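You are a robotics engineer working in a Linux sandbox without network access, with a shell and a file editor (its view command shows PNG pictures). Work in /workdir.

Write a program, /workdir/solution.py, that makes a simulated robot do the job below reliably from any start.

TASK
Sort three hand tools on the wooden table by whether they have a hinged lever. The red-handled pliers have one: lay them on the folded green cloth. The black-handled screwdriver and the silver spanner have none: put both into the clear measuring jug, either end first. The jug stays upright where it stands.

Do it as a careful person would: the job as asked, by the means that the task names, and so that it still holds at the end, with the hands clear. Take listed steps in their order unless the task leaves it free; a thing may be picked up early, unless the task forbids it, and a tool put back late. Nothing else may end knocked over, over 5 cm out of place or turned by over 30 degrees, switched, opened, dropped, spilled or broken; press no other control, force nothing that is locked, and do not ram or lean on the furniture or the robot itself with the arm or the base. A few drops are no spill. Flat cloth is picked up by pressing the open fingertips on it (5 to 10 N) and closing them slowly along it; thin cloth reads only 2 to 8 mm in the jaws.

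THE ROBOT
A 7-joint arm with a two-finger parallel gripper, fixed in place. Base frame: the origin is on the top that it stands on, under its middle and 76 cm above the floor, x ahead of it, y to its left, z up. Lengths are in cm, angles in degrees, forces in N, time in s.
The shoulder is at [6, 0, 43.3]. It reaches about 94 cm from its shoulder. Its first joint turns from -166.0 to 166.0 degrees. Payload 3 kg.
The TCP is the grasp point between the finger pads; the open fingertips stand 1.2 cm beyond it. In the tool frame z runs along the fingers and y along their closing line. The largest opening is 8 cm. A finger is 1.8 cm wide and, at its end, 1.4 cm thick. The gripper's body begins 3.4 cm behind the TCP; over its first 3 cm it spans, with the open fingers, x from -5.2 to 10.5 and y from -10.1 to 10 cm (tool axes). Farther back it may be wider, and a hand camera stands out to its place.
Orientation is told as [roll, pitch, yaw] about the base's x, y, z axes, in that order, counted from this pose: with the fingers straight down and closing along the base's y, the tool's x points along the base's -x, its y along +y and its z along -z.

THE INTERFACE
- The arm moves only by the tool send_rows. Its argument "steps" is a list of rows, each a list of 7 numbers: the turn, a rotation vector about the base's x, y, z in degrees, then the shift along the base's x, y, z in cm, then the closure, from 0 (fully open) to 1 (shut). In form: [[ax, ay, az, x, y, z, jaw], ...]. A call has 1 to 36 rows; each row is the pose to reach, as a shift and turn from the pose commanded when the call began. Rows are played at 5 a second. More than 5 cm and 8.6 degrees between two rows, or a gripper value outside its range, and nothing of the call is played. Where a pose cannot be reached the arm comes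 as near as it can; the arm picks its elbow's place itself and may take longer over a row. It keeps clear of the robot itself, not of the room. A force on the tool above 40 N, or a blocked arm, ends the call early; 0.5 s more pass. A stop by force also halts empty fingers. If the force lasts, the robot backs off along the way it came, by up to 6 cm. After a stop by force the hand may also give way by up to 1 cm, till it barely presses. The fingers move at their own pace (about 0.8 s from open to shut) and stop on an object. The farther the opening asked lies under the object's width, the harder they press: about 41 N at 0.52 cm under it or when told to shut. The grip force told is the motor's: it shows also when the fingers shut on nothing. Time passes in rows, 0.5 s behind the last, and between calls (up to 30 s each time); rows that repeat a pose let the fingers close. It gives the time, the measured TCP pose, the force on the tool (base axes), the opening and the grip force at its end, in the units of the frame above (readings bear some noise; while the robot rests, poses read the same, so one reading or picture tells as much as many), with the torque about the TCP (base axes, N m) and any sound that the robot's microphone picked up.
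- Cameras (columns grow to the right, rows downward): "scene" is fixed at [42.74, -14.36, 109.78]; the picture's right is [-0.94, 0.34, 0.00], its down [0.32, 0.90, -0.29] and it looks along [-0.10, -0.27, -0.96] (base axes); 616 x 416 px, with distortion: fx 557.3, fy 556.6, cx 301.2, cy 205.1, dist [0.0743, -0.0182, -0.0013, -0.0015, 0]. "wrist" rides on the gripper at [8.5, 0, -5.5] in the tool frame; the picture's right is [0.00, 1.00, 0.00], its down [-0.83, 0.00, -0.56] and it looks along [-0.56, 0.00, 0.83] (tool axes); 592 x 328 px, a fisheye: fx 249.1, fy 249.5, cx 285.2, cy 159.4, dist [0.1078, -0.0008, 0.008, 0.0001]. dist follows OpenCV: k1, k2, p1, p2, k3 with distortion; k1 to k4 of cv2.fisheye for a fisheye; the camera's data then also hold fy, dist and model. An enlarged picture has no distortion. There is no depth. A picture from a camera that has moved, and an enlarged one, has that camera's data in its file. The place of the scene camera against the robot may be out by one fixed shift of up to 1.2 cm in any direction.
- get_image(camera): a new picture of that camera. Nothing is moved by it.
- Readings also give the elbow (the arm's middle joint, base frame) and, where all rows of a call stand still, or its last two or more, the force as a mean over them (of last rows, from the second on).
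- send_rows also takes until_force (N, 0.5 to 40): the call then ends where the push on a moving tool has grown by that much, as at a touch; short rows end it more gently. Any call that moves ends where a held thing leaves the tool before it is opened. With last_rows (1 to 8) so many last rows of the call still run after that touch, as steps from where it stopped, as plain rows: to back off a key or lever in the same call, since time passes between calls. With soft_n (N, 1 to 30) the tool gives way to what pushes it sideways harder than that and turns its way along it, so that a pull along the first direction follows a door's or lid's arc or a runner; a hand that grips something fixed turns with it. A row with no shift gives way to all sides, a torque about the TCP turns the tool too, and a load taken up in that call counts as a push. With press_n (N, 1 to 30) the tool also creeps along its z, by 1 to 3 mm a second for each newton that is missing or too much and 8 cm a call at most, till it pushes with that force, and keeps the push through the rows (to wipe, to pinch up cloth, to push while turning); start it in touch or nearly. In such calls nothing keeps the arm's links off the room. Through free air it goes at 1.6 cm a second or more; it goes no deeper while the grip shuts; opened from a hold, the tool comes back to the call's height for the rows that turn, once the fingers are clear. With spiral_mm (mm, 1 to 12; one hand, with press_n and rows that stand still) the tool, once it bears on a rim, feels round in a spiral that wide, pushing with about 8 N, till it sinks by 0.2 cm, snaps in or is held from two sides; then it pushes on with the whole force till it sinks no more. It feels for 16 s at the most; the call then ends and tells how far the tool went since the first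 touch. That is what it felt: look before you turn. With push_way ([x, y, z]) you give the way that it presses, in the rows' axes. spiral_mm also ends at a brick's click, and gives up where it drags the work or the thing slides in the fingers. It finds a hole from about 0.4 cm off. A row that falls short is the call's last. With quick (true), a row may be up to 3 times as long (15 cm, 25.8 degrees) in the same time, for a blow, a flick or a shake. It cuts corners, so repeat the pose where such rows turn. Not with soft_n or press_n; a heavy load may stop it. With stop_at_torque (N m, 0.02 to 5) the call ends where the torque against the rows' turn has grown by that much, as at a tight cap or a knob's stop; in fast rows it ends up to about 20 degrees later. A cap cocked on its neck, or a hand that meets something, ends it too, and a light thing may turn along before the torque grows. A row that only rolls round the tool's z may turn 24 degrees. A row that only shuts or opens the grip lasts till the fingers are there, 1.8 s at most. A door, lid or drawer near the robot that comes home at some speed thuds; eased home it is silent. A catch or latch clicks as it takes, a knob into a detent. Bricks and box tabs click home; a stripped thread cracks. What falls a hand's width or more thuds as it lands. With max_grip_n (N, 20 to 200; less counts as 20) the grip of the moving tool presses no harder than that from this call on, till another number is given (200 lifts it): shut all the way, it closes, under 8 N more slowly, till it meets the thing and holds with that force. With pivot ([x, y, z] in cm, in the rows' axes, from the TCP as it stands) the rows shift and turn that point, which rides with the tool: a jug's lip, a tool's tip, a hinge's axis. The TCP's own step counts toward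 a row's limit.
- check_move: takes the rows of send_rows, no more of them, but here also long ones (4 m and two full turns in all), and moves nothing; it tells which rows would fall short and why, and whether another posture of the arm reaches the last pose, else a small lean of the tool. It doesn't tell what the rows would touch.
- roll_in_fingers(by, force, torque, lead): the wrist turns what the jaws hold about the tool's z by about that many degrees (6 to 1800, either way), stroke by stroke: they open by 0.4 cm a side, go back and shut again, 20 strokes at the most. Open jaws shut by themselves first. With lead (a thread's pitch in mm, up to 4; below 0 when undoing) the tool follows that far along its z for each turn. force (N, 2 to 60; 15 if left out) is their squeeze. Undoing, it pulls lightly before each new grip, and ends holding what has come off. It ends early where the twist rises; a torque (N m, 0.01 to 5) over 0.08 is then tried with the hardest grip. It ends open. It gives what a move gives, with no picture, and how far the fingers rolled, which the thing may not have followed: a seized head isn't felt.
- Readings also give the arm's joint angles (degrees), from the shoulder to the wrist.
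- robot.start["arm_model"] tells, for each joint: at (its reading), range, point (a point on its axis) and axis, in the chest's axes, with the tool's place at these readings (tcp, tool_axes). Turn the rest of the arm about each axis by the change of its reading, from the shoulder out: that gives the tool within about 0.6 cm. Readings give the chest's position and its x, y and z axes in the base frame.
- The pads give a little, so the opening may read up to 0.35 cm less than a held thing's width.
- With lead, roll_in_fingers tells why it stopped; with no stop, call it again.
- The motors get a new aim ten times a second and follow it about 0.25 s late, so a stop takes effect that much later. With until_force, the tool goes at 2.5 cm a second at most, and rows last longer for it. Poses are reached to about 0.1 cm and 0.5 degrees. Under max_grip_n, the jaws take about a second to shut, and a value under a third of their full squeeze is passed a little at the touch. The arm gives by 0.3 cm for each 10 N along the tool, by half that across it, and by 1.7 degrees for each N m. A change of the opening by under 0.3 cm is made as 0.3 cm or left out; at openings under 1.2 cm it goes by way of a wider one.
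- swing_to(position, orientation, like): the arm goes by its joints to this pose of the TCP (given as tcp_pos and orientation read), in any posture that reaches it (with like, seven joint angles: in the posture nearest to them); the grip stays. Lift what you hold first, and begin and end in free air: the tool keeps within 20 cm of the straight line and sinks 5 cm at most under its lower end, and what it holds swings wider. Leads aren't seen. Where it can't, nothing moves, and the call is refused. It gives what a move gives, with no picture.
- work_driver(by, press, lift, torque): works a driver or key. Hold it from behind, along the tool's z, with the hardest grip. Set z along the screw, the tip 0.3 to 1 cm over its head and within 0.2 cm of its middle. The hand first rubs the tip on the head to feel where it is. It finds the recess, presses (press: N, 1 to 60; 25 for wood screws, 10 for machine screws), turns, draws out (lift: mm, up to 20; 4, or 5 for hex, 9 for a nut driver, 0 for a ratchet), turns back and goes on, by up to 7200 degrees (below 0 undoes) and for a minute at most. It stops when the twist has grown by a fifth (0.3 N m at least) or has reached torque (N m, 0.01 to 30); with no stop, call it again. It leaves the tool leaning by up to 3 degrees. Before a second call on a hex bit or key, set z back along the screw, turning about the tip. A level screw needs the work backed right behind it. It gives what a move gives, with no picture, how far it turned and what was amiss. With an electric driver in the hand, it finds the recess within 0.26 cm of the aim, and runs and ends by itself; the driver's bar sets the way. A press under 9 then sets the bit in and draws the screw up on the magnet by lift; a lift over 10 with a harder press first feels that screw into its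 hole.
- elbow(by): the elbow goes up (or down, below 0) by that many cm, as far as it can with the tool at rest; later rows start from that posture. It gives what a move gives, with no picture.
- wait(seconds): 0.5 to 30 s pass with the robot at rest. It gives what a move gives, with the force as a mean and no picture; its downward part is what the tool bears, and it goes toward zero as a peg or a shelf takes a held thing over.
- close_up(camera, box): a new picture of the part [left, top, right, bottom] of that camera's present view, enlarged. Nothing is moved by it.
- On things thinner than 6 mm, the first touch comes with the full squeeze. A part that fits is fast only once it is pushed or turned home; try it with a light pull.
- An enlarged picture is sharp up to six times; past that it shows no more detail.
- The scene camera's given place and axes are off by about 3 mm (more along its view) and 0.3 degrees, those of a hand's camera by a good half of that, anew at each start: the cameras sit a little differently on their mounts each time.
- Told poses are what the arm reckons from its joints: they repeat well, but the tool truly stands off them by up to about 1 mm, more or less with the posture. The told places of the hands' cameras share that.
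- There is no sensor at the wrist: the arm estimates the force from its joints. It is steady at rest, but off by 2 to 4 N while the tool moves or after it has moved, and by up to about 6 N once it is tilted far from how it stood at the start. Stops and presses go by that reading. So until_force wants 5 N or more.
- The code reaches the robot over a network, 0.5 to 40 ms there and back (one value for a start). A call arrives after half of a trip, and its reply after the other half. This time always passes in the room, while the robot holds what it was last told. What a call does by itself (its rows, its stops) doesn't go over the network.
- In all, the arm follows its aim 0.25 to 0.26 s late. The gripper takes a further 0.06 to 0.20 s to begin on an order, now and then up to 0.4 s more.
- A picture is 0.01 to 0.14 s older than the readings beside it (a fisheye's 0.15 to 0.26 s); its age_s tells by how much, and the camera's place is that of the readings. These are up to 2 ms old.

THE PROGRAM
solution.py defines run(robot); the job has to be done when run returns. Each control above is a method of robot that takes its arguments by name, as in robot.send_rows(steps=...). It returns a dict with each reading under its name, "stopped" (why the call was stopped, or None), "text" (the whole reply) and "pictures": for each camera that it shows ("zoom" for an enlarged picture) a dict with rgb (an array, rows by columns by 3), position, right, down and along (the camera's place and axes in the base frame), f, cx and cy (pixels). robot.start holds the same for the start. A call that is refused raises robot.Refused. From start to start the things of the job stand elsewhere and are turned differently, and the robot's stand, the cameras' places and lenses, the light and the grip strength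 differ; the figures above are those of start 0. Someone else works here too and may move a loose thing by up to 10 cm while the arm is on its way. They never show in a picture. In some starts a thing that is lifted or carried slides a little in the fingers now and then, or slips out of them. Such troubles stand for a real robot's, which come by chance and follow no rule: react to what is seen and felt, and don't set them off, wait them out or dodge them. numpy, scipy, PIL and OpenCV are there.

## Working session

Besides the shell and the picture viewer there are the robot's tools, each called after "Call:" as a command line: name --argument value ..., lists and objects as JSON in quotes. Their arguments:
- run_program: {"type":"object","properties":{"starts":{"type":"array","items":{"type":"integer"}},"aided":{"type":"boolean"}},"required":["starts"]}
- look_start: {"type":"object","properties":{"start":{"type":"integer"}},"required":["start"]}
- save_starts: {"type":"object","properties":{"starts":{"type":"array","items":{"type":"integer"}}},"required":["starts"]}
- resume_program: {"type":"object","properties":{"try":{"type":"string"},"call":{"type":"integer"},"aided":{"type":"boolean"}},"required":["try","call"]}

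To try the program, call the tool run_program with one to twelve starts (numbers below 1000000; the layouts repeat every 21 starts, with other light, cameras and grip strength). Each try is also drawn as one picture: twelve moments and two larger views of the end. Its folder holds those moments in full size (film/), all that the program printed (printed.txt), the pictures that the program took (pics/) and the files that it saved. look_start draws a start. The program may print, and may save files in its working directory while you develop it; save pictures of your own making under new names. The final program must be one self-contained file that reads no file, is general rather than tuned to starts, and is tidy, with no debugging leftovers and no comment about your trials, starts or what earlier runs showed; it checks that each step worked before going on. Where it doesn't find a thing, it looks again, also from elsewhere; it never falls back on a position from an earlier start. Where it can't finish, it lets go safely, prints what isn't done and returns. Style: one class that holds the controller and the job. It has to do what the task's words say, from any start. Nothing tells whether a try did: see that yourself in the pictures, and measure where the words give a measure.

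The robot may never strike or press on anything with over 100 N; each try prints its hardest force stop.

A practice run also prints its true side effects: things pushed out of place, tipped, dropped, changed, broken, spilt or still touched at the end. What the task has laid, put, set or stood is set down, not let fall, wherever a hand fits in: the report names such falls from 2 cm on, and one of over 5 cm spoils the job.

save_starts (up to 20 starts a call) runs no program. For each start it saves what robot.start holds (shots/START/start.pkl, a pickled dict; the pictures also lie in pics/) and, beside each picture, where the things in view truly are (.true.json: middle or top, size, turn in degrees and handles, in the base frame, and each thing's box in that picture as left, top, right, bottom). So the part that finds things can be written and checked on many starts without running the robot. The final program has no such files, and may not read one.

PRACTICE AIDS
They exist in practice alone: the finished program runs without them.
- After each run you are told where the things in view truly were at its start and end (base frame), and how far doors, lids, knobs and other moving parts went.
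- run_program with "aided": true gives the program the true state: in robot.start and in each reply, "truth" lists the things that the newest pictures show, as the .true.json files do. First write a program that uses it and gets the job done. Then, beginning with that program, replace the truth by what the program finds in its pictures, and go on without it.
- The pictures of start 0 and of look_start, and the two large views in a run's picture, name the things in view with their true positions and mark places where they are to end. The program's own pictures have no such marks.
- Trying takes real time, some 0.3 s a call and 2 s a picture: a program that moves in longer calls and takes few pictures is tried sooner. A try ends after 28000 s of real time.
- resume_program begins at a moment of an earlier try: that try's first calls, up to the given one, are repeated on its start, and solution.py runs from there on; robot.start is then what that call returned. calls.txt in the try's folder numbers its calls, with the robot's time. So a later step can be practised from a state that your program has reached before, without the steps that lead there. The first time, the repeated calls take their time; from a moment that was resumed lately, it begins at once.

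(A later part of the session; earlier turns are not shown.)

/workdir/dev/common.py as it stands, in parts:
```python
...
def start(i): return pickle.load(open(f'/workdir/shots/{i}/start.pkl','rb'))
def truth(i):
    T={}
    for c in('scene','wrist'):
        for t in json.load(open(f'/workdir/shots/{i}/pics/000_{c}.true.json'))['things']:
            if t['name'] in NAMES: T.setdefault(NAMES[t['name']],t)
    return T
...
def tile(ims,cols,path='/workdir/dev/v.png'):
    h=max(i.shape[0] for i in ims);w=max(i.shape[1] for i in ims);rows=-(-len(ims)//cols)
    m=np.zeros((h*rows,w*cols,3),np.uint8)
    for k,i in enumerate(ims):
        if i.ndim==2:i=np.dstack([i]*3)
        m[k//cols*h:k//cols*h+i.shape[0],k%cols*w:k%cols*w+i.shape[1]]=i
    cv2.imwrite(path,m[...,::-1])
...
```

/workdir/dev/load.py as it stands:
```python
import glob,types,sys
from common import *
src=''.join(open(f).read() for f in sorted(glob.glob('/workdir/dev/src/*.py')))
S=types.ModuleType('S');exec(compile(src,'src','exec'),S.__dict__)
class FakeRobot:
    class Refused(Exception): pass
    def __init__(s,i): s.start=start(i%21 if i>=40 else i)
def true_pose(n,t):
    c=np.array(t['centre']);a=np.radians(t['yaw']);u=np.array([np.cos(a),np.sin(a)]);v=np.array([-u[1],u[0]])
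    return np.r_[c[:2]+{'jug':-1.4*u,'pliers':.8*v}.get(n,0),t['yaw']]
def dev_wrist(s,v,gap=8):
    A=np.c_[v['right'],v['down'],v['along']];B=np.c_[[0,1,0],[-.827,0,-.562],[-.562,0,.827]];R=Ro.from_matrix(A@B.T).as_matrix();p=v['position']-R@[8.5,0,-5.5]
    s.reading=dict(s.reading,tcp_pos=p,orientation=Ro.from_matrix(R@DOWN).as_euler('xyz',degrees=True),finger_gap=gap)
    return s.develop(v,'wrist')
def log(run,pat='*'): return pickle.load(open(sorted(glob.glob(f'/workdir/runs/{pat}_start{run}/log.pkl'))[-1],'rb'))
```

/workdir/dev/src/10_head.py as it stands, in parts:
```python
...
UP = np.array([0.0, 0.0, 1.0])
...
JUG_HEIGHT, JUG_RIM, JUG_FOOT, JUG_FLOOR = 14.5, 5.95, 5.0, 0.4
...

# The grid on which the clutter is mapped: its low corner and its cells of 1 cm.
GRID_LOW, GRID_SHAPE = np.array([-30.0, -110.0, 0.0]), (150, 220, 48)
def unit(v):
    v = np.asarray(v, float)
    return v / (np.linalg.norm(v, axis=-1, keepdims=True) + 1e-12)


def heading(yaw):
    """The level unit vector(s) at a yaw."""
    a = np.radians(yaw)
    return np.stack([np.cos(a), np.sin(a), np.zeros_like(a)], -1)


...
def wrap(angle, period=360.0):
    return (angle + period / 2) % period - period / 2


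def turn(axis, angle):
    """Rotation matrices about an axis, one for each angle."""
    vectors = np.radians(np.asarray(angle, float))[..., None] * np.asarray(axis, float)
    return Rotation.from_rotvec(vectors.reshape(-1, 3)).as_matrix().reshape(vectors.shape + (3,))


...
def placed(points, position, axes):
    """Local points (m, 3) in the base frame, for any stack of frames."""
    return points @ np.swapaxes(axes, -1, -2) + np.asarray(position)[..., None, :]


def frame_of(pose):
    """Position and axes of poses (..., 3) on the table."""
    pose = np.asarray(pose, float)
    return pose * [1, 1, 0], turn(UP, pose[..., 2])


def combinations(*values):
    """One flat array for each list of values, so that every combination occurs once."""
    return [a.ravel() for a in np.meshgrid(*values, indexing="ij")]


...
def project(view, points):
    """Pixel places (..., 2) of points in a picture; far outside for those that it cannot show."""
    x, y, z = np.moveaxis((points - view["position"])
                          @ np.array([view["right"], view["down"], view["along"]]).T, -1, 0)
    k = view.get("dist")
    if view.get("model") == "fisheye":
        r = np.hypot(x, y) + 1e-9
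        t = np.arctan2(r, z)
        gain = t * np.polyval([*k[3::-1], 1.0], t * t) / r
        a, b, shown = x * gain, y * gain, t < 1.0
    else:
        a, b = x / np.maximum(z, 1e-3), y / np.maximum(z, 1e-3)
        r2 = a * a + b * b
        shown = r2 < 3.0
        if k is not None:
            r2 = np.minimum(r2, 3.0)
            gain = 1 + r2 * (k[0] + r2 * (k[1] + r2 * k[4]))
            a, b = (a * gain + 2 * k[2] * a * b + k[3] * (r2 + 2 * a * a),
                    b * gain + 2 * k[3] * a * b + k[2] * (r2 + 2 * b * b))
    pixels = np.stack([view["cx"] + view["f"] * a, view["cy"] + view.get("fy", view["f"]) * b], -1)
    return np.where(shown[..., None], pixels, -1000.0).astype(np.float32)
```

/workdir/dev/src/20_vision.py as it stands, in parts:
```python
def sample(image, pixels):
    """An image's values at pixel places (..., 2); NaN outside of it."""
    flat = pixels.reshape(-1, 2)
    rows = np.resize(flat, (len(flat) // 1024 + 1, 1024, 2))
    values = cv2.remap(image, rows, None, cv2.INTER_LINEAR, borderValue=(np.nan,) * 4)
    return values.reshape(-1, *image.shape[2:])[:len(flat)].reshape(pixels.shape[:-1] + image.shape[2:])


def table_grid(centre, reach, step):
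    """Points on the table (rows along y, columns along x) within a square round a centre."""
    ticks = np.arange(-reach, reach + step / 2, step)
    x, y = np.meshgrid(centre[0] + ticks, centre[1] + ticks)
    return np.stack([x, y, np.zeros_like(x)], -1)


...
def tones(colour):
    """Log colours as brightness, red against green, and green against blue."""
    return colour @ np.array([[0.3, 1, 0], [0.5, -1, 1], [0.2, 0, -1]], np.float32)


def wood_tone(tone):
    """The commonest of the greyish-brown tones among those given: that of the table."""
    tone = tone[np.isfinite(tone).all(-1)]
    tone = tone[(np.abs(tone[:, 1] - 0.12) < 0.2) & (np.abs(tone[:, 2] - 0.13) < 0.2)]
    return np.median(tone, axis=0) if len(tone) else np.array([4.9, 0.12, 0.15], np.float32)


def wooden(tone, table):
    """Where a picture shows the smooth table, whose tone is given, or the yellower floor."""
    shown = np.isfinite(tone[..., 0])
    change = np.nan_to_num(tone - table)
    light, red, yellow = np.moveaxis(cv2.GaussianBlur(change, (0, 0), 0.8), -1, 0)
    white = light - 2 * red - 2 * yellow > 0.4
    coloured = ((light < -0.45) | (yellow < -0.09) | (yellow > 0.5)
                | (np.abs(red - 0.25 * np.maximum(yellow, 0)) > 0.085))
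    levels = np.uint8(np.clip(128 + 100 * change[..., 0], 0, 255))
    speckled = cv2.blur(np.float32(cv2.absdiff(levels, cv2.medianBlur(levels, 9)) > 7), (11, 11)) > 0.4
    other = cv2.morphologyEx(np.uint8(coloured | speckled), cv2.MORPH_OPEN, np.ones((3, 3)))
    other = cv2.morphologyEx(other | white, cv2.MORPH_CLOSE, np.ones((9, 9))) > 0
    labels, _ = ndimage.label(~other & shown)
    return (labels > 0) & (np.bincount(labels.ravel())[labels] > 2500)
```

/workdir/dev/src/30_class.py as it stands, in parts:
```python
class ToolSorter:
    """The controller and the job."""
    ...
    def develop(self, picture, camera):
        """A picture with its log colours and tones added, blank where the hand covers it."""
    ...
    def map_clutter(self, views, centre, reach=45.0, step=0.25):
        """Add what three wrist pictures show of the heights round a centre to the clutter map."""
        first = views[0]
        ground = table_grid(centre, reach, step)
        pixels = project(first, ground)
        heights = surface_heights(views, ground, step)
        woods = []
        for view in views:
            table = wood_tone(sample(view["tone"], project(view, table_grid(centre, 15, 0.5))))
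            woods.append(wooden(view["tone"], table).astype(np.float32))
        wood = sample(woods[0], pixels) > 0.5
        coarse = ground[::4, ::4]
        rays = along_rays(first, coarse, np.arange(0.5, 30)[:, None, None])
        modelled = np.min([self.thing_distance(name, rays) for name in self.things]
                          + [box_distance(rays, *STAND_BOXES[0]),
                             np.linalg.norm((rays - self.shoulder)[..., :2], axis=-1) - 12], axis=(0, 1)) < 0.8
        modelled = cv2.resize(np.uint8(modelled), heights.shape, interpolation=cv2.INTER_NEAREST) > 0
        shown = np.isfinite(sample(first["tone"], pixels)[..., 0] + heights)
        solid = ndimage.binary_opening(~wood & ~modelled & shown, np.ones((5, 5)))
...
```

View /workdir/dev/v.png

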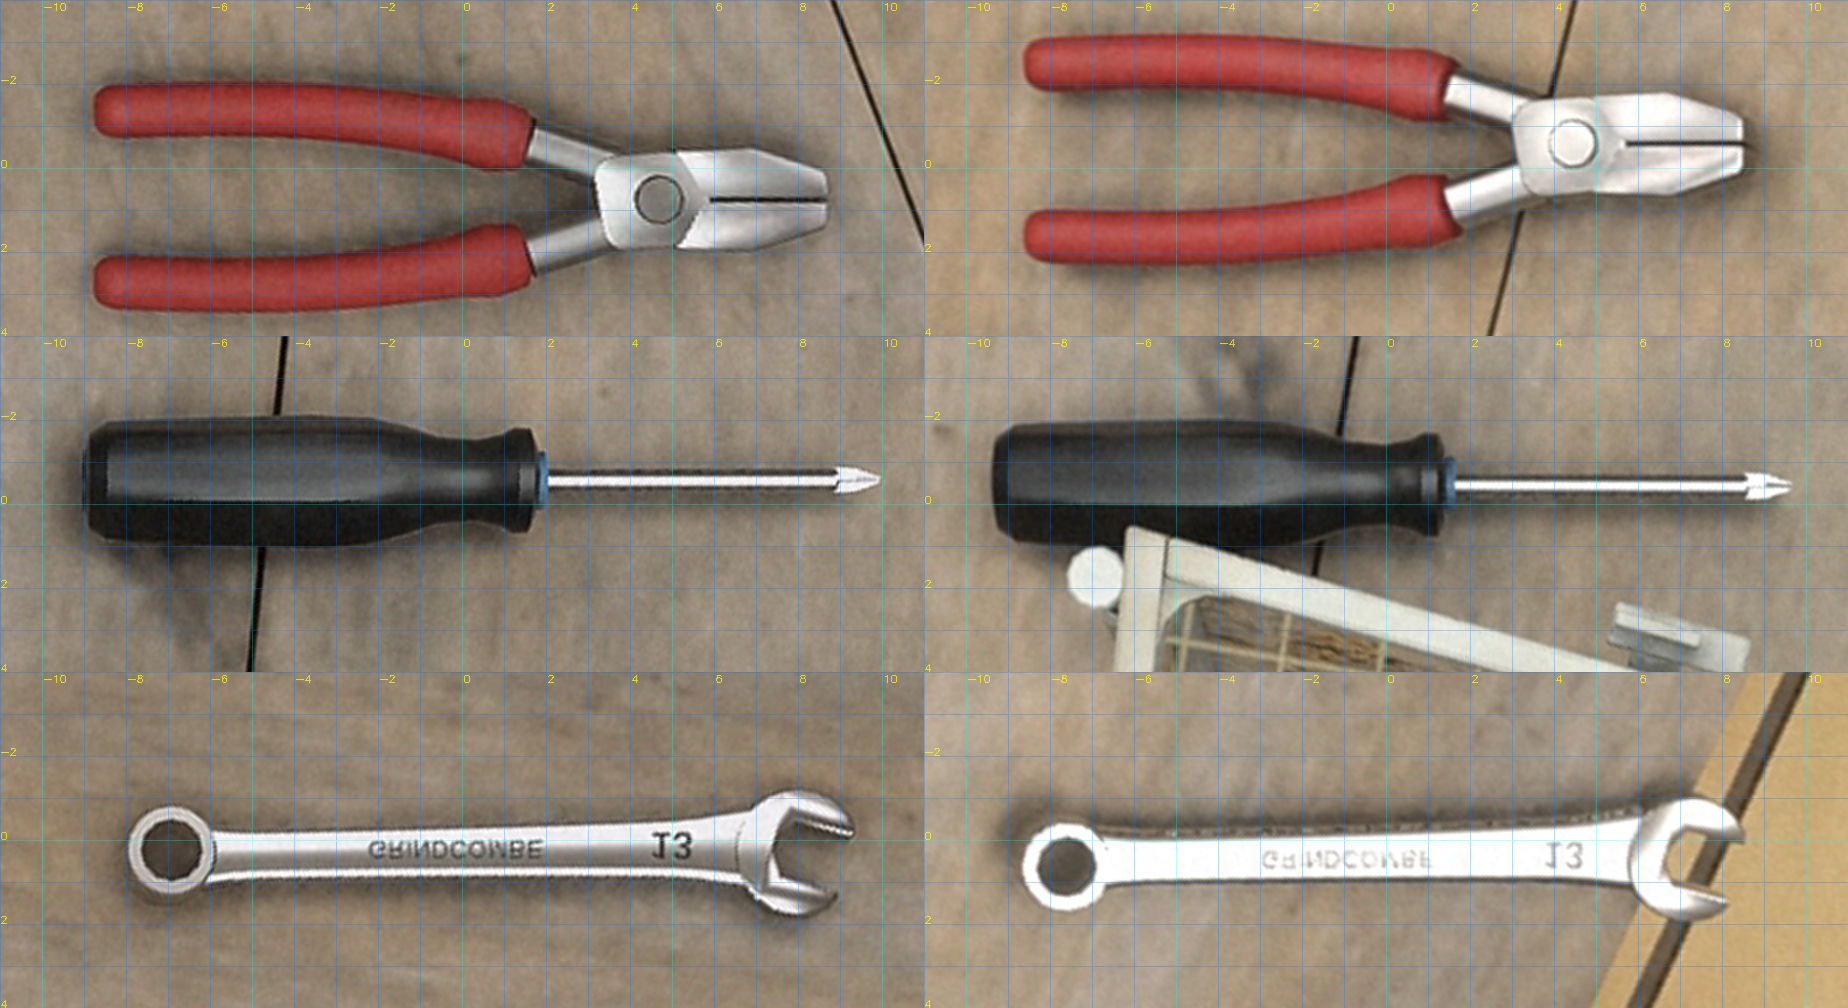

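```bash
cd /workdir/dev; python3 - <<'E'
p='src/10_head.py';s=open(p).read()
s=s.replace('''# The grid on which''','''# How a surface differs from the table: weights on brightness, red/green and green/blue.
RED, GREEN, BLACK, STEEL = (0, 2.5, 0), (0, -3.0, 0), (-2.0, 0, 0), (0, -10.0, -10.0)
# The parts of each thing: look, height and the left half of the outline, with the outside on
# its left. A thing's x axis points to the pliers' nose, the driver's tip, the spanner's open end.
OUTLINES = {
    "pliers": [(RED, 1.0, [(1.5, 0.75), (-2, 1.25), (-5, 1.48), (-8.6, 1.5), (-8.6, 2.55), (-5, 2.68),
                           (-2, 2.47), (1.5, 2.15), (1.5, 0.75)]),
               (STEEL, 1.0, [(3.2, 1.2), (6.8, 1.2), (8.6, 0.6), (8.6, 0)])],
    "screwdriver": [(BLACK, 1.5, [(-9.45, 0), (-9.45, 1.35), (-3, 1.55), (-0.6, 0.95), (1.3, 1.2), (1.3, 0.5)]),
                    (STEEL, 1.4, [(2, 0.25), (9.2, 0.25)])],
    "spanner": [(STEEL, 0.7, [(-8.65, 0), (-8.35, 0.73), (-7.6, 1.03), (-6.7, 0.58), (-2, 0.55)]),
                (STEEL, 0.5, [(-2, 0.55), (3, 0.62), (5.9, 0.85)]),
                (STEEL, 0.5, [(5.9, 0.85), (6.6, 1.35), (7.4, 1.47), (8.4, 1.0)])],
    "cloth": [(GREEN, 1.5, [(-8, 0), (-8, 8.2), (8, 8.2), (8, 0)])]}

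# The grid on which''')
open(p,'w').write(s)
E
cat > src/25_detect.py <<'E'


def outline(corners, height, spacing):
    """Points along a half outline and its mirror image, with their outward normals."""
    corners = np.array(corners, float)
    marks = np.concatenate([[0], np.cumsum(np.linalg.norm(np.diff(corners, axis=0), axis=1))])
    count = int(np.ceil(marks[-1] / spacing))
    places = (np.arange(count) + 0.5) / count * marks[-1]
    points = np.stack([np.interp(places, marks, corners[:, 0]), np.interp(places, marks, corners[:, 1]),
                       np.full(count, height)], -1)
    normals = unit(np.diff(corners, axis=0))[np.searchsorted(marks, places) - 1] @ [[0, 1, 0], [-1, 0, 0]]
    return np.vstack([points, points * [1, -1, 1]]), np.vstack([normals, normals * [1, -1, 1]])


def edge_steps(view, inside, outside):
    return sample(view["tone"], project(view, inside)) - sample(view["tone"], project(view, outside))


def shown_mean(values):
    """The mean along the last axis; what is not shown counts a little against it."""
    shown = np.isfinite(values)
    return np.nansum(values, -1) / (0.75 * shown.sum(-1) + 0.25 * shown.shape[-1])


def match(view, name, positions, axes, margin, spacing):
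    """How well each part of a thing's outline shows in a picture, up to 1, for a stack of frames."""
    scores = []
    for look, height, corners in OUTLINES[name]:
        points, normals = outline(corners, height, spacing)
        depth = np.minimum(margin, np.minimum(np.abs(points[:, 1:2]) + (normals[:, :1] ** 2), 0.6))
        steps = edge_steps(view, placed(points - depth * normals, positions, axes),
                           placed(points + margin * normals, positions, axes))
        contrast = steps @ look
        if look == STEEL:
            contrast = np.clip(contrast, -2, 2) + 1.5 * np.abs(steps[..., 0]) - 3 * np.maximum(
                np.abs(steps[..., 1:]).max(-1) - 0.3, 0)
        scores.append(shown_mean(np.tanh(contrast)))
    return np.stack(scores, -1)
E
cat > t_det0.py <<'E'
from load import *
np.set_printoptions(precision=2,suppress=True,linewidth=200)
for n in S.OUTLINES:
    R=[]
    for i in range(40):
        s=S.ToolSorter(FakeRobot(i));v=s.develop(s.robot.start['pictures']['scene'],'scene');p=true_pose(n,truth(i)[n])
        P=p+np.stack(S.combinations(np.arange(-1.4,1.5,.2),np.arange(-1.4,1.5,.2),[-2,0,2]),-1)
        m=S.match(v,n,*S.frame_of(P),.6,.8);R.append(m[m.mean(1).argmax()])
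    R=np.array(R);print(n,np.percentile(R,[0,5,20,50],axis=0).T.round(2).tolist(),R.min(1).argsort()[:5])
E
python3 t_det0.py
```

```text
pliers [[0.52, 0.8, 0.84, 0.88], [0.91, 0.94, 0.97, 0.98]] [39 20 36 16 37]
screwdriver [[0.82, 0.84, 0.89, 0.92], [0.67, 0.75, 0.81, 0.87]] [36 10 16 26 11]
spanner [[0.51, 0.62, 0.73, 0.87], [0.64, 0.8, 0.89, 0.94], [0.81, 0.82, 0.85, 0.89]] [19 28 31 24 37]
cloth [[0.48, 0.65, 0.81, 0.83]] [27  5 36 15 20]
```

```bash
cd /workdir/dev; cat >> src/25_detect.py <<'E'


def jug_match(view, poses, margin, count=48):
    """How well the silhouette of the jug, a little darker than what lies behind it, shows."""
    camera = view["position"]
    normals = heading(np.arange(count) * 360 / count)
    feet = poses[:, None] * [1, 1, 0] + JUG_FOOT * normals
    rims = poses[:, None] * [1, 1, 0] + JUG_RIM * normals + JUG_HEIGHT * UP
    rims = camera + (rims - camera) * camera[2] / (camera[2] - JUG_HEIGHT)
    points = np.where(((rims - feet) * normals).sum(-1, keepdims=True) > 0, rims, feet)
    # The straight sides between the foot's arc and the rim's.
    jumps = np.roll(points, -1, 1) - points
    sides = np.argsort(np.linalg.norm(jumps, axis=-1), 1)[:, -2:].repeat(count // 12, 1)
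    rows = np.arange(len(poses))[:, None]
    parts = np.tile((np.arange(count // 12) + 0.5) / (count // 12), 2)[:, None]
    points = np.concatenate([points, points[rows, sides] + parts * jumps[rows, sides]], 1)
    normals = np.concatenate([np.broadcast_to(normals, feet.shape), np.cross(unit(jumps[rows, sides]), UP)], 1)
    steps = edge_steps(view, points - margin * normals, points + margin * normals)
    darker = np.tanh(-steps[..., 0] / 0.1) * np.exp(-(steps[..., 0] / 0.6) ** 2 - (steps[..., 1:] ** 2).sum(-1) / 0.04)
    return shown_mean(darker)


def pose_score(view, name, poses, margin, spacing=0.8):
    if name == "jug":
        return jug_match(view, poses, margin, 12 * int(4 / spacing))
    scores = match(view, name, *frame_of(poses), margin, spacing)
    return (scores.mean(-1) + scores.min(-1)) / 2


def climb(score, start, strides, rounds):
    """A local maximum of a function of stacked vectors, by ever finer grids round the best."""
    best = np.array(start, float)
    offsets = np.stack(combinations(*[[0, -1, -0.5, 0.5, 1] if s else [0] for s in strides]), -1) * strides
    for done in range(rounds):
        trials = best + offsets * 0.55 ** done
        values = score(trials)
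        best = trials[values.argmax()]
    return best, values.max()


def candidates(view, name, centre, reach):
    """The likeliest poses of a thing within a square round a centre, as (score, pose), best first."""
    step = {"jug": 1.0, "cloth": 1.0}.get(name, 0.4)
    ground = table_grid(centre, reach, step)
    if name == "jug":
        light, red, yellow = np.moveaxis(sample(view["tone"], project(view, ground)), -1, 0)
        poses = ground[np.isfinite(light)]
    else:
        look, height, _ = OUTLINES[name][0]
        feature = sample(view["tone"], project(view, ground + height * UP)) @ look
        feature = cv2.GaussianBlur(np.nan_to_num(feature, nan=np.nanmedian(feature)), (0, 0), 0.7)
        size = 25 if name == "cloth" else 13
        peaks = cv2.morphologyEx(feature, cv2.MORPH_TOPHAT, np.ones((size, size))) > 0.45
        if name != "cloth":
            peaks &= ndimage.rank_filter(feature, -3, 3) <= feature
        yaws = np.arange(0, 180, 10) if name == "cloth" else np.arange(0, 360, 6)
        poses = ground[peaks][:, None] - turn(UP, yaws) @ ANCHORS[name] + yaws[:, None] * UP
        poses = poses.reshape(-1, 3)
    if not len(poses):
        return []
    for spacing, keep in ((2.0, 600), (0.8, 100)):
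        scores = np.concatenate([pose_score(view, name, part, 0.8, spacing)
                                 for part in np.array_split(poses, len(poses) // 5000 + 1)])
        poses = poses[np.argsort(-scores)[:keep]]
    found = []
    while len(poses) and len(found) < 4:
        strides = [0.8, 0.8, 0 if name == "jug" else 5]
        pose, score = climb(lambda trials: pose_score(view, name, trials, 0.6), poses[0], strides, 3)
        found.append((score, pose))
        poses = poses[(np.linalg.norm((poses - pose)[:, :2], axis=1) > 3)
                      | (np.abs(wrap((poses - pose)[:, 2])) > 90) & (name in TOOLS)][1:]
    return sorted(found, key=lambda entry: -entry[0])
E
python3 - <<'E'
p='src/10_head.py';s=open(p).read()
s=s.replace('''# The grid on which''','''# A point of each thing that shows the look of its first part.
ANCHORS = {"pliers": (-4, 2, 0), "screwdriver": (-5, 0, 0), "spanner": (0, 0, 0), "cloth": (0, 0, 0)}
TOOLS = ("pliers", "spanner", "screwdriver")

# The grid on which''')
open(p,'w').write(s)
E
cat > t_det.py <<'E'
from load import *
import time,warnings;warnings.simplefilter('ignore')
np.set_printoptions(precision=2,suppress=True,linewidth=200)
def ok(n,p,t,tol=2.2):
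    return np.linalg.norm((p-t)[:2])<tol and (n=='jug' or abs(S.wrap(p[2]-t[2],90 if n=='cloth' else 360))<10)
for n in sys.argv[1:]:
    R=[];t0=time.time();bad=[]
    for i in range(40):
        s=S.ToolSorter(FakeRobot(i));v=s.develop(s.robot.start['pictures']['scene'],'scene');t=true_pose(n,truth(i)[n])
        F=S.candidates(v,n,np.array([50,0.]),90)
        a=max([c for c,p in F if ok(n,p,t)],default=0);b=[(c,p) for c,p in F if not ok(n,p,t)]
        far=max([c for c,p in b if np.linalg.norm((p-t)[:2])>4],default=0)
        R.append((a,far))
        if not ok(n,F[0][1],t): bad.append((i,round(a,2),round(F[0][0],2),(F[0][1]-t).round()))
    R=np.array(R);print(n,'true',np.sort(R[:,0])[[0,1,2,5,20]],'false',np.sort(R[:,1])[[20,-5,-2,-1]],'t',(time.time()-t0)/40);print(bad)
E
python3 t_det.py pliers screwdriver spanner cloth jug
```

```text
pliers true [0.64 0.82 0.84 0.87 0.9 ] false [0.48 0.54 0.57 0.6 ] t 0.21835847496986388
[]
screwdriver true [0. 0. 0. 0. 0.] false [0.84 0.87 0.89 0.9 ] t 0.9346054017543792
[(0, np.float64(0.7), np.float64(0.7), array([-47.,  -9., 251.])), (1, 0, np.float64(0.74), array([-27.,  25., 365.])), (2, 0, np.float64(0.65), array([ 29., -10., -85.])), (3, 0, np.float64(0.86), array([-33.,  28.,  77.])), (4, 0, np.float64(0.86), array([-58.,  26., 280.])), (5, 0, np.float64(0.7), array([36., 13., 66.])), (6, 0, np.float64(0.88), array([-40., -20., 352.])), (7, 0, np.float64(0.9), array([-25., -39., 243.])), (8, 0, np.float64(0.84), array([-51.,   0., 268.])), (9, 0, np.float64(0.81), array([-36.,  12.,  92.])), (10, 0, np.float64(0.88), array([-44., -42.,  43.])), (11, 0, np.float64(0.85), array([-46.,  -5.,  92.])), (12, 0, np.float64(0.79), array([-41.,   3.,   9.])), (13, 0, np.float64(0.81), array([-29., -31., 130.])), (14, 0, np.float64(0.83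), array([-36., -38.,  76.])), (15, 0, np.float64(0.69), array([-11., -47., 285.])), (16, 0, np.float64(0.74), array([ -4., -39., 199.])), (17, 0, np.float64(0.65), array([ 33.,  26., 162.])), (18, 0, np.float64(0.86), array([-48.,   9., -77.])), (19, 0, np.float64(0.76), array([-34., -20., 264.])), (20, 0, np.float64(0.84), array([  4., -43.,  81.])), (21, 0, np.float64(0.76), array([-10.,  35., 252.])), (22, 0, np.float64(0.89), array([-51.,   6.,  77.])), (23, 0, np.float64(0.68), array([ 27., -10., -86.])), (24, 0, np.float64(0.74), array([-45.,  29.,  79.])), (25, 0, np.float64(0.86), array([-45.,  15.,  98.])), (26, 0, np.float64(0.87), array([-38.,  -2., 249.])), (27, 0, np.float64(0.78), array([-63., -30., 178.])), (28, 0, np.float64(0.87), array([-24., -36., 241.])), (29, 0, np.float64(0.76), array([33., 15., 86.])), (30, 0, np.float64(0.87), array([-37.,  12., -86.])), (31, 0, np.float64(0.87), array([-35., -43.,  44.])), (32, 0, np.float64(0.86), array([-59.,  -6.,  90.])), (33, 0, np.float64(0.87), array([-74.,  50., 181.])), (34, 0, np.float64(0.86), array([-26., -29., 125.])), (36, 0, np.float64(0.87), array([-18., -41., 279.])), (37, 0, np.float64(0.86), array([ -3., -54., 375.])), (38, 0, np.float64(0.8), array([-57.,   9., 345.])), (39, 0, np.float64(0.85), array([-51.,   8., -78.]))]
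spanner true [0. 0. 0. 0. 0.] false [0.98 0.99 0.99 0.99] t 1.054375374317169
[(0, np.float64(0.92), np.float64(0.94), array([-16.,   4., 240.])), (1, 0, np.float64(0.98), array([-25.,  68., 128.])), (2, np.float64(0.91), np.float64(0.92), array([ 12.,  57., 272.])), (3, 0, np.float64(0.98), array([-26.,  54., 449.])), (4, 0, np.float64(0.98), array([-11.,  59., 477.])), (5, 0, np.float64(0.98), array([-44.,  75.,  95.])), (6, 0, np.float64(0.99), array([ -62.,  -20., -102.])), (7, 0, np.float64(0.99), array([-54., -18., -83.])), (8, 0, np.float64(0.98), array([-55.,  26., 107.])), (9, 0, np.float64(0.99), array([-65.,  35.,   3.])), (10, 0, np.float64(0.99), array([-53., -29., 297.])), (11, 0, np.float64(0.99), array([-47.,  29., 159.])), (12, 0, np.float64(0.99), array([-42.,  17.,  86.])), (13, 0, np.float64(0.99), array([-61., -10., -15.])), (14, 0, np.float64(0.98), array([-53., -18., -90.])), (15, 0, np.float64(0.98), array([-73.,  24.,  92.])), (16, 0, np.float64(0.98), array([-74., -37., 344.])), (17, np.float64(0.85), np.float64(0.96), array([ -7.,  24., 170.])), (18, 0, np.float64(0.98), array([-52.,   1., 246.])), (19, 0, np.float64(0.97), array([-53., -17., 254.])), (20, 0, np.float64(0.98), array([-18., -73., 180.])), (21, 0, np.float64(0.97), array([-26.,  38., 305.])), (22, 0, np.float64(0.99), array([-55.,  40.,  34.])), (23, 0, np.float64(0.96), array([-23.,  56., 276.])), (24, 0, np.float64(0.95), array([ -7.,  55., 456.])), (25, 0, np.float64(0.98), array([-16.,  65., 299.])), (26, 0, np.float64(0.98), array([ -65.,   36., -175.])), (27, 0, np.float64(0.96), array([ -68.,   -3., -102.])), (28, 0, np.float64(0.95), array([-54.,  -6., -82.])), (29, 0, np.float64(0.98), array([-51.,  79., 285.])), (30, 0, np.float64(0.99), array([-60.,  35.,   2.])), (31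, 0, np.float64(0.99), array([-53., -28., 115.])), (32, 0, np.float64(0.98), array([-33.,  66., 424.])), (33, 0, np.float64(0.99), array([-43.,  18.,  88.])), (34, 0, np.float64(0.98), array([-60.,  -9., 164.])), (35, 0, np.float64(0.86), array([-54.,  36., 183.])), (36, 0, np.float64(0.98), array([-66., -14., 186.])), (37, 0, np.float64(0.98), array([-34., -52., 440.])), (38, 0, np.float64(0.98), array([-33.,  69., 242.])), (39, 0, np.float64(0.98), array([-64.,   0., 248.]))]
cloth true [0.48 0.6  0.65 0.78 0.83] false [0.46 0.51 0.53 0.6 ] t 0.16390464901924134
[]
jug true [0.58 0.61 0.65 0.7  0.78] false [0.5  0.56 0.62 0.65] t 0.17693697810173034
[]
```

```bash
cd /workdir/dev; cat > t_tone.py <<'E'
from load import *
import warnings;warnings.simplefilter('ignore')
np.set_printoptions(precision=2,suppress=True,linewidth=200)
R=[]
for i in range(40):
    s=S.ToolSorter(FakeRobot(i));v=s.develop(s.robot.start['pictures']['scene'],'scene');T=truth(i)
    t=np.nanmedian(S.sample(v['tone'],S.project(v,S.table_grid(T['screwdriver']['centre'],6,.5))),(0,1))
    t2=np.nanmedian(S.sample(v['tone'],S.project(v,S.table_grid(T['spanner']['centre'],4,.5))),(0,1))
    R.append(np.r_[t,t-S.wood_tone(v['tone']),t2-S.wood_tone(v['tone'])])
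print(np.percentile(R,[0,10,50,90,100],axis=0))
R=[]
for run in (2,4,15,20):
    L=log(run);s=S.ToolSorter(FakeRobot(run))
    for n in L['T']:
        for v in L[n]:
            v=dev_wrist(s,v);t=np.nanmedian(S.sample(v['tone'],S.project(v,S.table_grid(L['T'][n]['centre'],4 if n in S.TOOLS else 14,.5))),(0,1))
            if n in S.TOOLS:R.append(np.r_[t,t-S.wood_tone(v['tone'])])
print(np.nanpercentile(R,[0,10,50,90,100],axis=0))
E
python3 t_tone.py
```

```text
[[ 4.66  0.03  0.05 -0.14 -0.06 -0.16 -0.18 -0.06 -0.15]
 [ 4.85  0.04  0.09 -0.03 -0.03 -0.04 -0.1  -0.03 -0.04]
 [ 5.    0.08  0.12  0.04 -0.01 -0.02  0.   -0.01 -0.01]
 [ 5.15  0.13  0.17  0.16 -0.   -0.    0.08  0.01  0.01]
 [ 5.21  0.15  0.19  0.27  0.02  0.02  0.16  0.02  0.02]]
[[ 4.55  0.05  0.09 -0.27 -0.03 -0.05]
 [ 4.67  0.06  0.1  -0.22 -0.03 -0.04]
 [ 4.87  0.1   0.14 -0.1  -0.   -0.02]
 [ 5.04  0.13  0.16  0.02  0.03  0.  ]
 [ 5.16  0.15  0.17  0.09  0.04  0.01]]
```

```bash
cd /workdir/dev; python3 - <<'E'
p='src/20_vision.py';s=open(p).read()
i=s.index('def wood_tone');j=s.index('def wooden')
s=s[:i]+'''def wood_tone(tone):
    """The commonest of the greyish-brown tones in a picture: that of the table."""
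    table = np.array([4.95, 0.09, 0.125], np.float32)
    tone = tone[::2, ::2].reshape(-1, 3)
    for spread in ((0.55, 0.11, 0.11), (0.4, 0.07, 0.08)):
        near = tone[(np.abs(tone - table) < spread).all(-1)]
        table = np.median(near, axis=0) if len(near) else table
    return table


'''+s[j:]
s=s.replace('''def wooden(tone, table):
    """Where a picture shows the smooth table, whose tone is given, or the yellower floor."""
    shown = np.isfinite(tone[..., 0])
    change = np.nan_to_num(tone - table)
''','''def wooden(tone):
    """Where a picture shows the smooth table or the yellower floor."""
    shown = np.isfinite(tone[..., 0])
    change = np.nan_to_num(tone)
''')
s=s.replace('''    """Log colours as brightness, red against green, and green against blue."""
    return colour @ np.array([[0.3, 1, 0], [0.5, -1, 1], [0.2, 0, -1]], np.float32)


''','''    """Log colours as brightness, red against green and green against blue, less those of the table.

    The table has the commonest of the greyish-brown tones.
    """
    tone = colour @ np.array([[0.3, 1, 0], [0.5, -1, 1], [0.2, 0, -1]], np.float32)
    table, some = np.array([4.95, 0.09, 0.125], np.float32), tone[::2, ::2].reshape(-1, 3)
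    for spread in ((0.55, 0.11, 0.11), (0.4, 0.07, 0.08)):
        near = some[(np.abs(some - table) < spread).all(-1)]
        table = np.median(near, axis=0) if len(near) else table
    return tone - table


''')
i=s.index('def wood_tone');j=s.index('def wooden');s=s[:i]+s[j:]
open(p,'w').write(s)
p='src/30_class.py';s=open(p).read()
s=s.replace('''        woods = []
        for view in views:
            table = wood_tone(sample(view["tone"], project(view, table_grid(centre, 15, 0.5))))
            woods.append(wooden(view["tone"], table).astype(np.float32))
''','''        woods = [wooden(view["tone"]).astype(np.float32) for view in views]
''')
open(p,'w').write(s)
p='src/25_detect.py';s=open(p).read()
i=s.index('def edge_steps');j=s.index('def jug_match')
s=s[:i]+'''def tone_at(view, points):
    return sample(view["tone"], project(view, points))


def shown_mean(values):
    """The mean along the last axis; what is not shown counts a little against it."""
    shown = np.isfinite(values)
    return np.nansum(values, -1) / (0.75 * shown.sum(-1) + 0.25 * shown.shape[-1])


def table_likeness(tone):
    """One for the table, shaded or not, and nearly so for the floor beside it; else toward zero."""
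    light, red, yellow = np.moveaxis(tone, -1, 0)
    floor = np.clip(yellow, 0, 0.4)
    return np.exp(-((light + 0.05) / 0.55) ** 4 - ((red - 0.25 * floor) / 0.09) ** 4
                  - ((yellow - floor) / 0.1) ** 4 - floor)


def match(view, name, positions, axes, margin, spacing):
    """How well each part of a thing's outline shows in a picture, up to 1, for a stack of frames."""
    scores = []
    for look, height, corners in OUTLINES[name]:
        points, normals = outline(corners, height, spacing)
        depth = np.minimum(margin, np.minimum(np.abs(points[:, 1:2]) + (normals[:, :1] ** 2), 0.6))
        inside = tone_at(view, placed(points - depth * normals, positions, axes))
        outside = tone_at(view, placed(points + margin * normals, positions, axes))
        contrast = (inside - outside) @ look
        if look == STEEL:
            contrast = contrast + 1.5 * np.abs(inside - outside)[..., 0]
        if look in (STEEL, BLACK):
            contrast = contrast * np.exp(-(((inside[..., 1:] + 0.08) / 0.25) ** 4).sum(-1))
        edges = np.tanh(contrast)
        if name in ("spanner", "screwdriver"):
            edges = edges * table_likeness(outside)
        scores.append(shown_mean(edges))
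    return np.stack(scores, -1)


'''+s[j:]
s=s.replace("steps = edge_steps(view, points - margin * normals, points + margin * normals)","steps = tone_at(view, points - margin * normals) - tone_at(view, points + margin * normals)")
s=s.replace('''        light, red, yellow = np.moveaxis(sample(view["tone"], project(view, ground)), -1, 0)
        poses = ground[np.isfinite(light)]''','''        poses = ground[np.isfinite(tone_at(view, ground)[..., 0])]''')
s=s.replace('sample(view["tone"], project(view, ground + height * UP)) @ look','tone_at(view, ground + height * UP) @ look')
open(p,'w').write(s)
E
sed -i 's/bad.append((i,round(a,2),round(F\[0\]\[0\],2),(F\[0\]\[1\]-t).round()))/bad.append(f"{i}: {a:.2f} {F[0][0]:.2f} {F[0][1].round()} d{(F[0][1]-t).round()}")/; s/print(bad)/print(bad[:12])/' t_det.py
python3 t_det.py pliers screwdriver spanner
```

```text
pliers true [0.64 0.82 0.84 0.87 0.9 ] false [0.45 0.54 0.57 0.6 ] t 0.21757508516311647
[]
screwdriver true [0. 0. 0. 0. 0.] false [0.56 0.64 0.66 0.67] t 2.138913571834564
['3: 0.00 0.65 [ 30.  18. 314.] d[-39.  45. 258.]', '4: 0.00 0.56 [ 31.  -5. 136.] d[-51.   8. 101.]', '6: 0.00 0.52 [-18.  31.  45.] d[-57. -25. 174.]', '7: 0.00 0.52 [ -9.  40. 224.] d[-29. -31. 243.]', '8: 0.00 0.56 [30. 19.  2.] d[-42.  -8.  90.]', '9: 0.00 0.60 [22. 19.  1.] d[-31.   4. -89.]', '10: 0.00 0.53 [ 8. 33. 50.] d[-20. -41.  46.]', '11: 0.00 0.50 [31. 18.  1.] d[-47. -13.  88.]', '12: 0.00 0.60 [30. 13.  2.] d[-37.  -5.  10.]', '13: 0.00 0.65 [ -4.  37. 226.] d[-34. -25. 128.]', '14: 0.00 0.62 [-20.  30. 220.] d[-45. -35.  72.]', '15: 0.00 0.56 [  9.  36. 227.] d[-11. -47. 283.]']
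spanner true [0.   0.   0.   0.   0.87] false [0.8  0.87 0.88 0.94] t 2.008027970790863
['12: 0.00 0.85 [ 31.  13. 180.] d[-32.   9. 265.]', '13: 0.00 0.82 [-3. 38. 47.] d[-66.  -4. -14.]', '14: 0.00 0.83 [-12.  39.  50.] d[-55.  -8. -85.]', '16: 0.00 0.94 [ 59.  58. 184.] d[-33.  67. 353.]', '19: 0.00 0.85 [-8. 43. 47.] d[-59. -11.  75.]', '20: 0.00 0.80 [ 56. -63. 269.] d[ -9. -66. 356.]', '24: 0.00 0.83 [ 24.   1. 318.] d[-30.  47. 450.]', '25: 0.87 0.89 [ 44. -53.  17.] d[  1.   1. 177.]', '28: 0.00 0.76 [ -8.  77. 319.] d[-51.  34. 189.]', '29: 0.75 0.75 [ 58.  76. 193.] d[-11.  75. 297.]', '30: 0.00 0.88 [23. 35.  5.] d[-58.  43.   6.]', '31: 0.00 0.85 [ 1. 28. 46.] d[-46. -33. 114.]']
```

```bash
cd /workdir/dev; python3 - <<'E'
p='src/25_detect.py';s=open(p).read()
s=s.replace('''            contrast = contrast + 1.5 * np.abs(inside - outside)[..., 0]
''','''            contrast = ((contrast + 1.5 * np.abs(inside - outside)[..., 0])
                        * np.exp(-(np.minimum(inside[..., 0], 0) / 0.7) ** 4))
''')
s=s.replace('''        feature = tone_at(view, ground + height * UP) @ look
        feature = cv2.GaussianBlur(np.nan_to_num(feature, nan=np.nanmedian(feature)), (0, 0), 0.7)
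''','''        tone = cv2.GaussianBlur(np.nan_to_num(tone_at(view, ground + height * UP)), (0, 0), 0.7)
        feature = tone @ look
''')
s=s.replace('''        if name != "cloth":
            peaks &= ndimage.rank_filter(feature, -3, 3) <= feature
''','''        if name in ("spanner", "screwdriver"):
            peaks &= cv2.blur(table_likeness(tone), (19, 19)) > 0.3
        if name == "spanner":
            peaks &= (ndimage.rank_filter(feature, -4, 3) <= feature) & (tone[..., 0] > -0.7)
        else:
            peaks &= np.indices(peaks.shape).sum(0) % 2 == 0
''')
open(p,'w').write(s)
E
python3 t_det.py pliers screwdriver spanner
```

```text
pliers true [0.64 0.82 0.84 0.87 0.9 ] false [0.44 0.54 0.54 0.57] t 0.49956599473953245
[]
screwdriver true [0.67 0.67 0.71 0.73 0.86] false [0.45 0.49 0.53 0.62] t 2.456739974021912
[]
spanner true [0.   0.   0.   0.63 0.85] false [0.69 0.77 0.88 0.94] t 2.905581957101822
['3: 0.88 0.89 [ 55. -45.  47.] d[ -0.   0. 179.]', '16: 0.00 0.94 [ 59.  58. 184.] d[-33.  67. 353.]', '19: 0.63 0.69 [-14.  37.  42.] d[-65. -17.  70.]', '20: 0.00 0.73 [23. 44. 92.] d[-43.  41. 179.]', '25: 0.87 0.89 [ 44. -53.  17.] d[  1.   1. 177.]', '26: 0.87 0.88 [ 81. -11. 353.] d[  1.  -1. 178.]', '28: 0.00 0.76 [ -8.  77. 319.] d[-51.  34. 189.]', '29: 0.00 0.76 [ 50.  61. 276.] d[-19.  60. 380.]', '37: 0.00 0.88 [ 60.  57. 183.] d[-32.  66. 352.]']
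```

```bash
cd /workdir/dev; python3 - <<'E'
p='src/25_detect.py';s=open(p).read()
i=s.index('def table_likeness');j=s.index('def jug_match')
s=s[:i]+'''def bell(*deviations):
    """Near one while all scaled deviations are under about a half, and near zero from one on."""
    return np.exp(-sum(np.square(np.square(deviation)) for deviation in deviations))


def table_likeness(tone):
    """One for the table, shaded or not, and nearly so for the floor beside it; else toward zero."""
    light, red, yellow = np.moveaxis(tone, -1, 0)
    floor = np.clip(yellow, 0, 0.4)
    return bell((light + 0.05) / 0.55, (red - 0.25 * floor) / 0.09, (yellow - floor) / 0.1) * (1 - floor / 2)


def match(view, name, positions, axes, margin, spacing):
    """How well a thing's outline shows in a picture, up to 1, for a stack of frames."""
    scores = []
    for look, height, corners in OUTLINES[name]:
        points, normals = outline(corners, height, spacing)
        depth = np.minimum(margin, np.minimum(np.abs(points[:, 1:2]) + normals[:, :1] ** 2, 0.6))
        inside = tone_at(view, placed(points - depth * normals, positions, axes))
        outside = tone_at(view, placed(points + margin * normals, positions, axes))
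        light, red, yellow = np.moveaxis(inside, -1, 0)
        contrast = (inside - outside) @ np.float32(look)
        if look == STEEL:
            contrast = (contrast + 1.5 * np.abs(light - outside[..., 0])) * bell(np.minimum(light, 0) / 0.7)
        edges = np.tanh(contrast)
        if look in (STEEL, BLACK):
            edges *= bell((red + 0.06) / 0.18, (yellow + 0.08) / 0.2)
        if name in ("spanner", "screwdriver"):
            edges *= table_likeness(outside)
        scores.append(shown_mean(edges))
    score = (np.mean(scores, 0) + np.min(scores, 0)) / 2
    if name == "spanner":
        # Cables and rails look alike, but go on past its ends.
        beyond = np.stack(combinations([-11.5, -10.5, -9.6, 9.6, 10.5, 11.5], [-0.7, 0, 0.7], [0.0]), -1)
        bare = np.nan_to_num(table_likeness(tone_at(view, placed(beyond, positions, axes))), nan=0.8)
        score *= 0.4 + 0.6 * np.minimum(bare[..., :9].mean(-1), bare[..., 9:].mean(-1))
    return score


'''+s[j:]
s=s.replace('''    scores = match(view, name, *frame_of(poses), margin, spacing)
    return (scores.mean(-1) + scores.min(-1)) / 2
''','''    return match(view, name, *frame_of(poses), margin, spacing)
''')
open(p,'w').write(s)
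p='src/10_head.py';s=open(p).read()
s=s.replace('''    x, y, z = np.moveaxis((points - view["position"])
                          @ np.array([view["right"], view["down"], view["along"]]).T, -1, 0)
    k = view.get("dist")
''','''    offsets = np.float32(points - view["position"])
    x, y, z = np.tensordot(np.float32([view["right"], view["down"], view["along"]]), offsets, (1, -1))
    k = [float(value) for value in view.get("dist", ())]
''').replace("np.polyval([*k[3::-1], 1.0], t * t)","np.polyval(np.float32([*k[3::-1], 1.0]), t * t)").replace("if k is not None:","if k:")
open(p,'w').write(s)
E
python3 t_det.py pliers screwdriver spanner
```

```text
pliers true [0.64 0.82 0.84 0.87 0.9 ] false [0.41 0.53 0.54 0.56] t 0.329000324010849
[]
screwdriver true [0.67 0.67 0.71 0.73 0.85] false [0.43 0.48 0.53 0.58] t 0.8365561842918396
[]
spanner true [0.   0.57 0.61 0.68 0.82] false [0.54 0.68 0.72 0.73] t 1.2729521572589875
['3: 0.84 0.85 [ 55. -45.  47.] d[ -0.   0. 179.]', '25: 0.77 0.80 [ 44. -53.  17.] d[  1.   1. 177.]', '29: 0.65 0.71 [ 57.  76. 193.] d[-11.  75. 297.]', '37: 0.00 0.56 [91. -8.  5.] d[ -1.   0. 174.]']
```

```bash
cd /workdir/dev; cat > t_detw.py <<'E'
from load import *
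import time,warnings;warnings.simplefilter('ignore')
np.set_printoptions(precision=2,suppress=True,linewidth=200)
for n in sys.argv[1:]:
  for run in (2,4,15,20):
    L=log(run);s=S.ToolSorter(FakeRobot(run));t=true_pose(n,L['T'][n]);out=f'{n[:4]} {run:2d} '
    for v in L[n]:
        v=dev_wrist(s,v);F=S.candidates(v,n,t,22);d=F[0][1]-t;d[2]=S.wrap(d[2],90 if n=='cloth' else 360)*(n!='jug')
        out+=f'| {F[0][0]:.2f} {F[1][0] if len(F)>1 else 0:.2f} {d.round(1)}'
    print(out)
E
python3 t_detw.py pliers screwdriver spanner cloth jug
```

```text
plie  2 | 0.91 0.71 [-0.  -0.1  0.5]| 0.90 0.72 [ 0.  -0.1  0.5]| 0.91 0.67 [ 0.  -0.1  0.5]
plie  4 | 0.92 0.72 [0.1 0.1 0.4]| 0.91 0.70 [ 0.4 -0.  -0.4]| 0.92 0.71 [ 0.2 -0.1  0.1]
plie 15 | 0.93 0.70 [0.1 0.3 0.9]| 0.92 0.71 [0.2 0.3 0.3]| 0.93 0.71 [0.1 0.3 0.3]
plie 20 | 0.92 0.70 [ 0.1 -0.2  0.1]| 0.93 0.71 [-0.  -0.1 -0.3]| 0.92 0.68 [ 0.1 -0.1  0.5]
scre  2 | 0.88 0.61 [-0.2  0.1  0. ]| 0.86 0.59 [-0.2 -0.1  0. ]| 0.86 0.63 [-0.2  0.2 -0.8]
scre  4 | 0.89 0.62 [0.1 0.2 0.4]| 0.75 0.65 [0.6 0.6 0.4]| 0.88 0.64 [-0.1  0.4  0.4]
scre 15 | 0.85 0.63 [ 0.   0.2 -0.5]| 0.85 0.57 [ 0.1 -0.  -0.5]| 0.85 0.66 [ 0.   0.1 -0.5]
scre 20 | 0.88 0.67 [0.1 0.1 0. ]| 0.91 0.66 [-0.1  0.1  0. ]| 0.91 0.73 [0.1 0.1 0. ]
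span  2 | 0.88 0.77 [-0.1  0.1  0.3]| 0.86 0.83 [-0.7  0.2 -0.8]| 0.84 0.67 [-0.3  0.2 -1.3]
span  4 | 0.79 0.75 [ 0.3  0.6 -0.1]| 0.84 0.81 [  0.4   0.8 176.1]| 0.78 0.68 [-0.2  0.5  1.6]
span 15 | 0.85 0.73 [-0.2  0.1 -2.3]| 0.88 0.83 [-0.3 -0.3 -0.7]| 0.81 0.69 [-0.3 -0.1 -2.1]
span 20 | 0.88 0.86 [-0.2  0.2  1.9]| 0.84 0.77 [-0.1 -0.6  2.4]| 0.85 0.79 [-0.2 -0.2  1.1]
clot  2 | 0.77 0.54 [ 0.2 -0.2  0.3]| 0.79 0.45 [ 0.4 -0.2  0.9]| 0.79 0.49 [ 0.4 -0.3  0.1]
clot  4 | 0.72 0.51 [-0.1  0.1 -1.1]| 0.72 0.36 [ 0.2  0.1 -0.6]| 0.71 0.32 [ 0.  -0.1 -0.6]
clot 15 | 0.61 0.33 [ 0.3  0.  -1.1]| 0.62 0.34 [ 0.2  0.3 -1.4]| 0.66 0.45 [ 0.5  0.1 -1.4]
clot 20 | 0.80 0.37 [ 0.  -0.2 -0.3]| 0.80 0.42 [-0.1 -0.2 -0.3]| 0.79 0.37 [-0.1  0.   0.6]
jug  2 | 0.82 0.43 [-0.3  0.2 -0. ]| 0.68 0.43 [ 0.  -0.1 -0. ]| 0.70 0.38 [ 0.   0.2 -0. ]
jug  4 | 0.79 0.39 [-0.2  0.3  0. ]| 0.62 0.35 [-0.9  0.3  0. ]| 0.79 0.42 [-0.4  0.7  0. ]
jug 15 | 0.64 0.41 [ 0.2  0.2 -0. ]| 0.63 0.43 [ 0.  -0.5 -0. ]| 0.62 0.50 [-0.3 -0.2 -0. ]
jug 20 | 0.79 0.34 [-0.  -0.4 -0. ]| 0.74 0.46 [-0.2 -0.6 -0. ]| 0.74 0.47 [-0.6 -0.2 -0. ]
```

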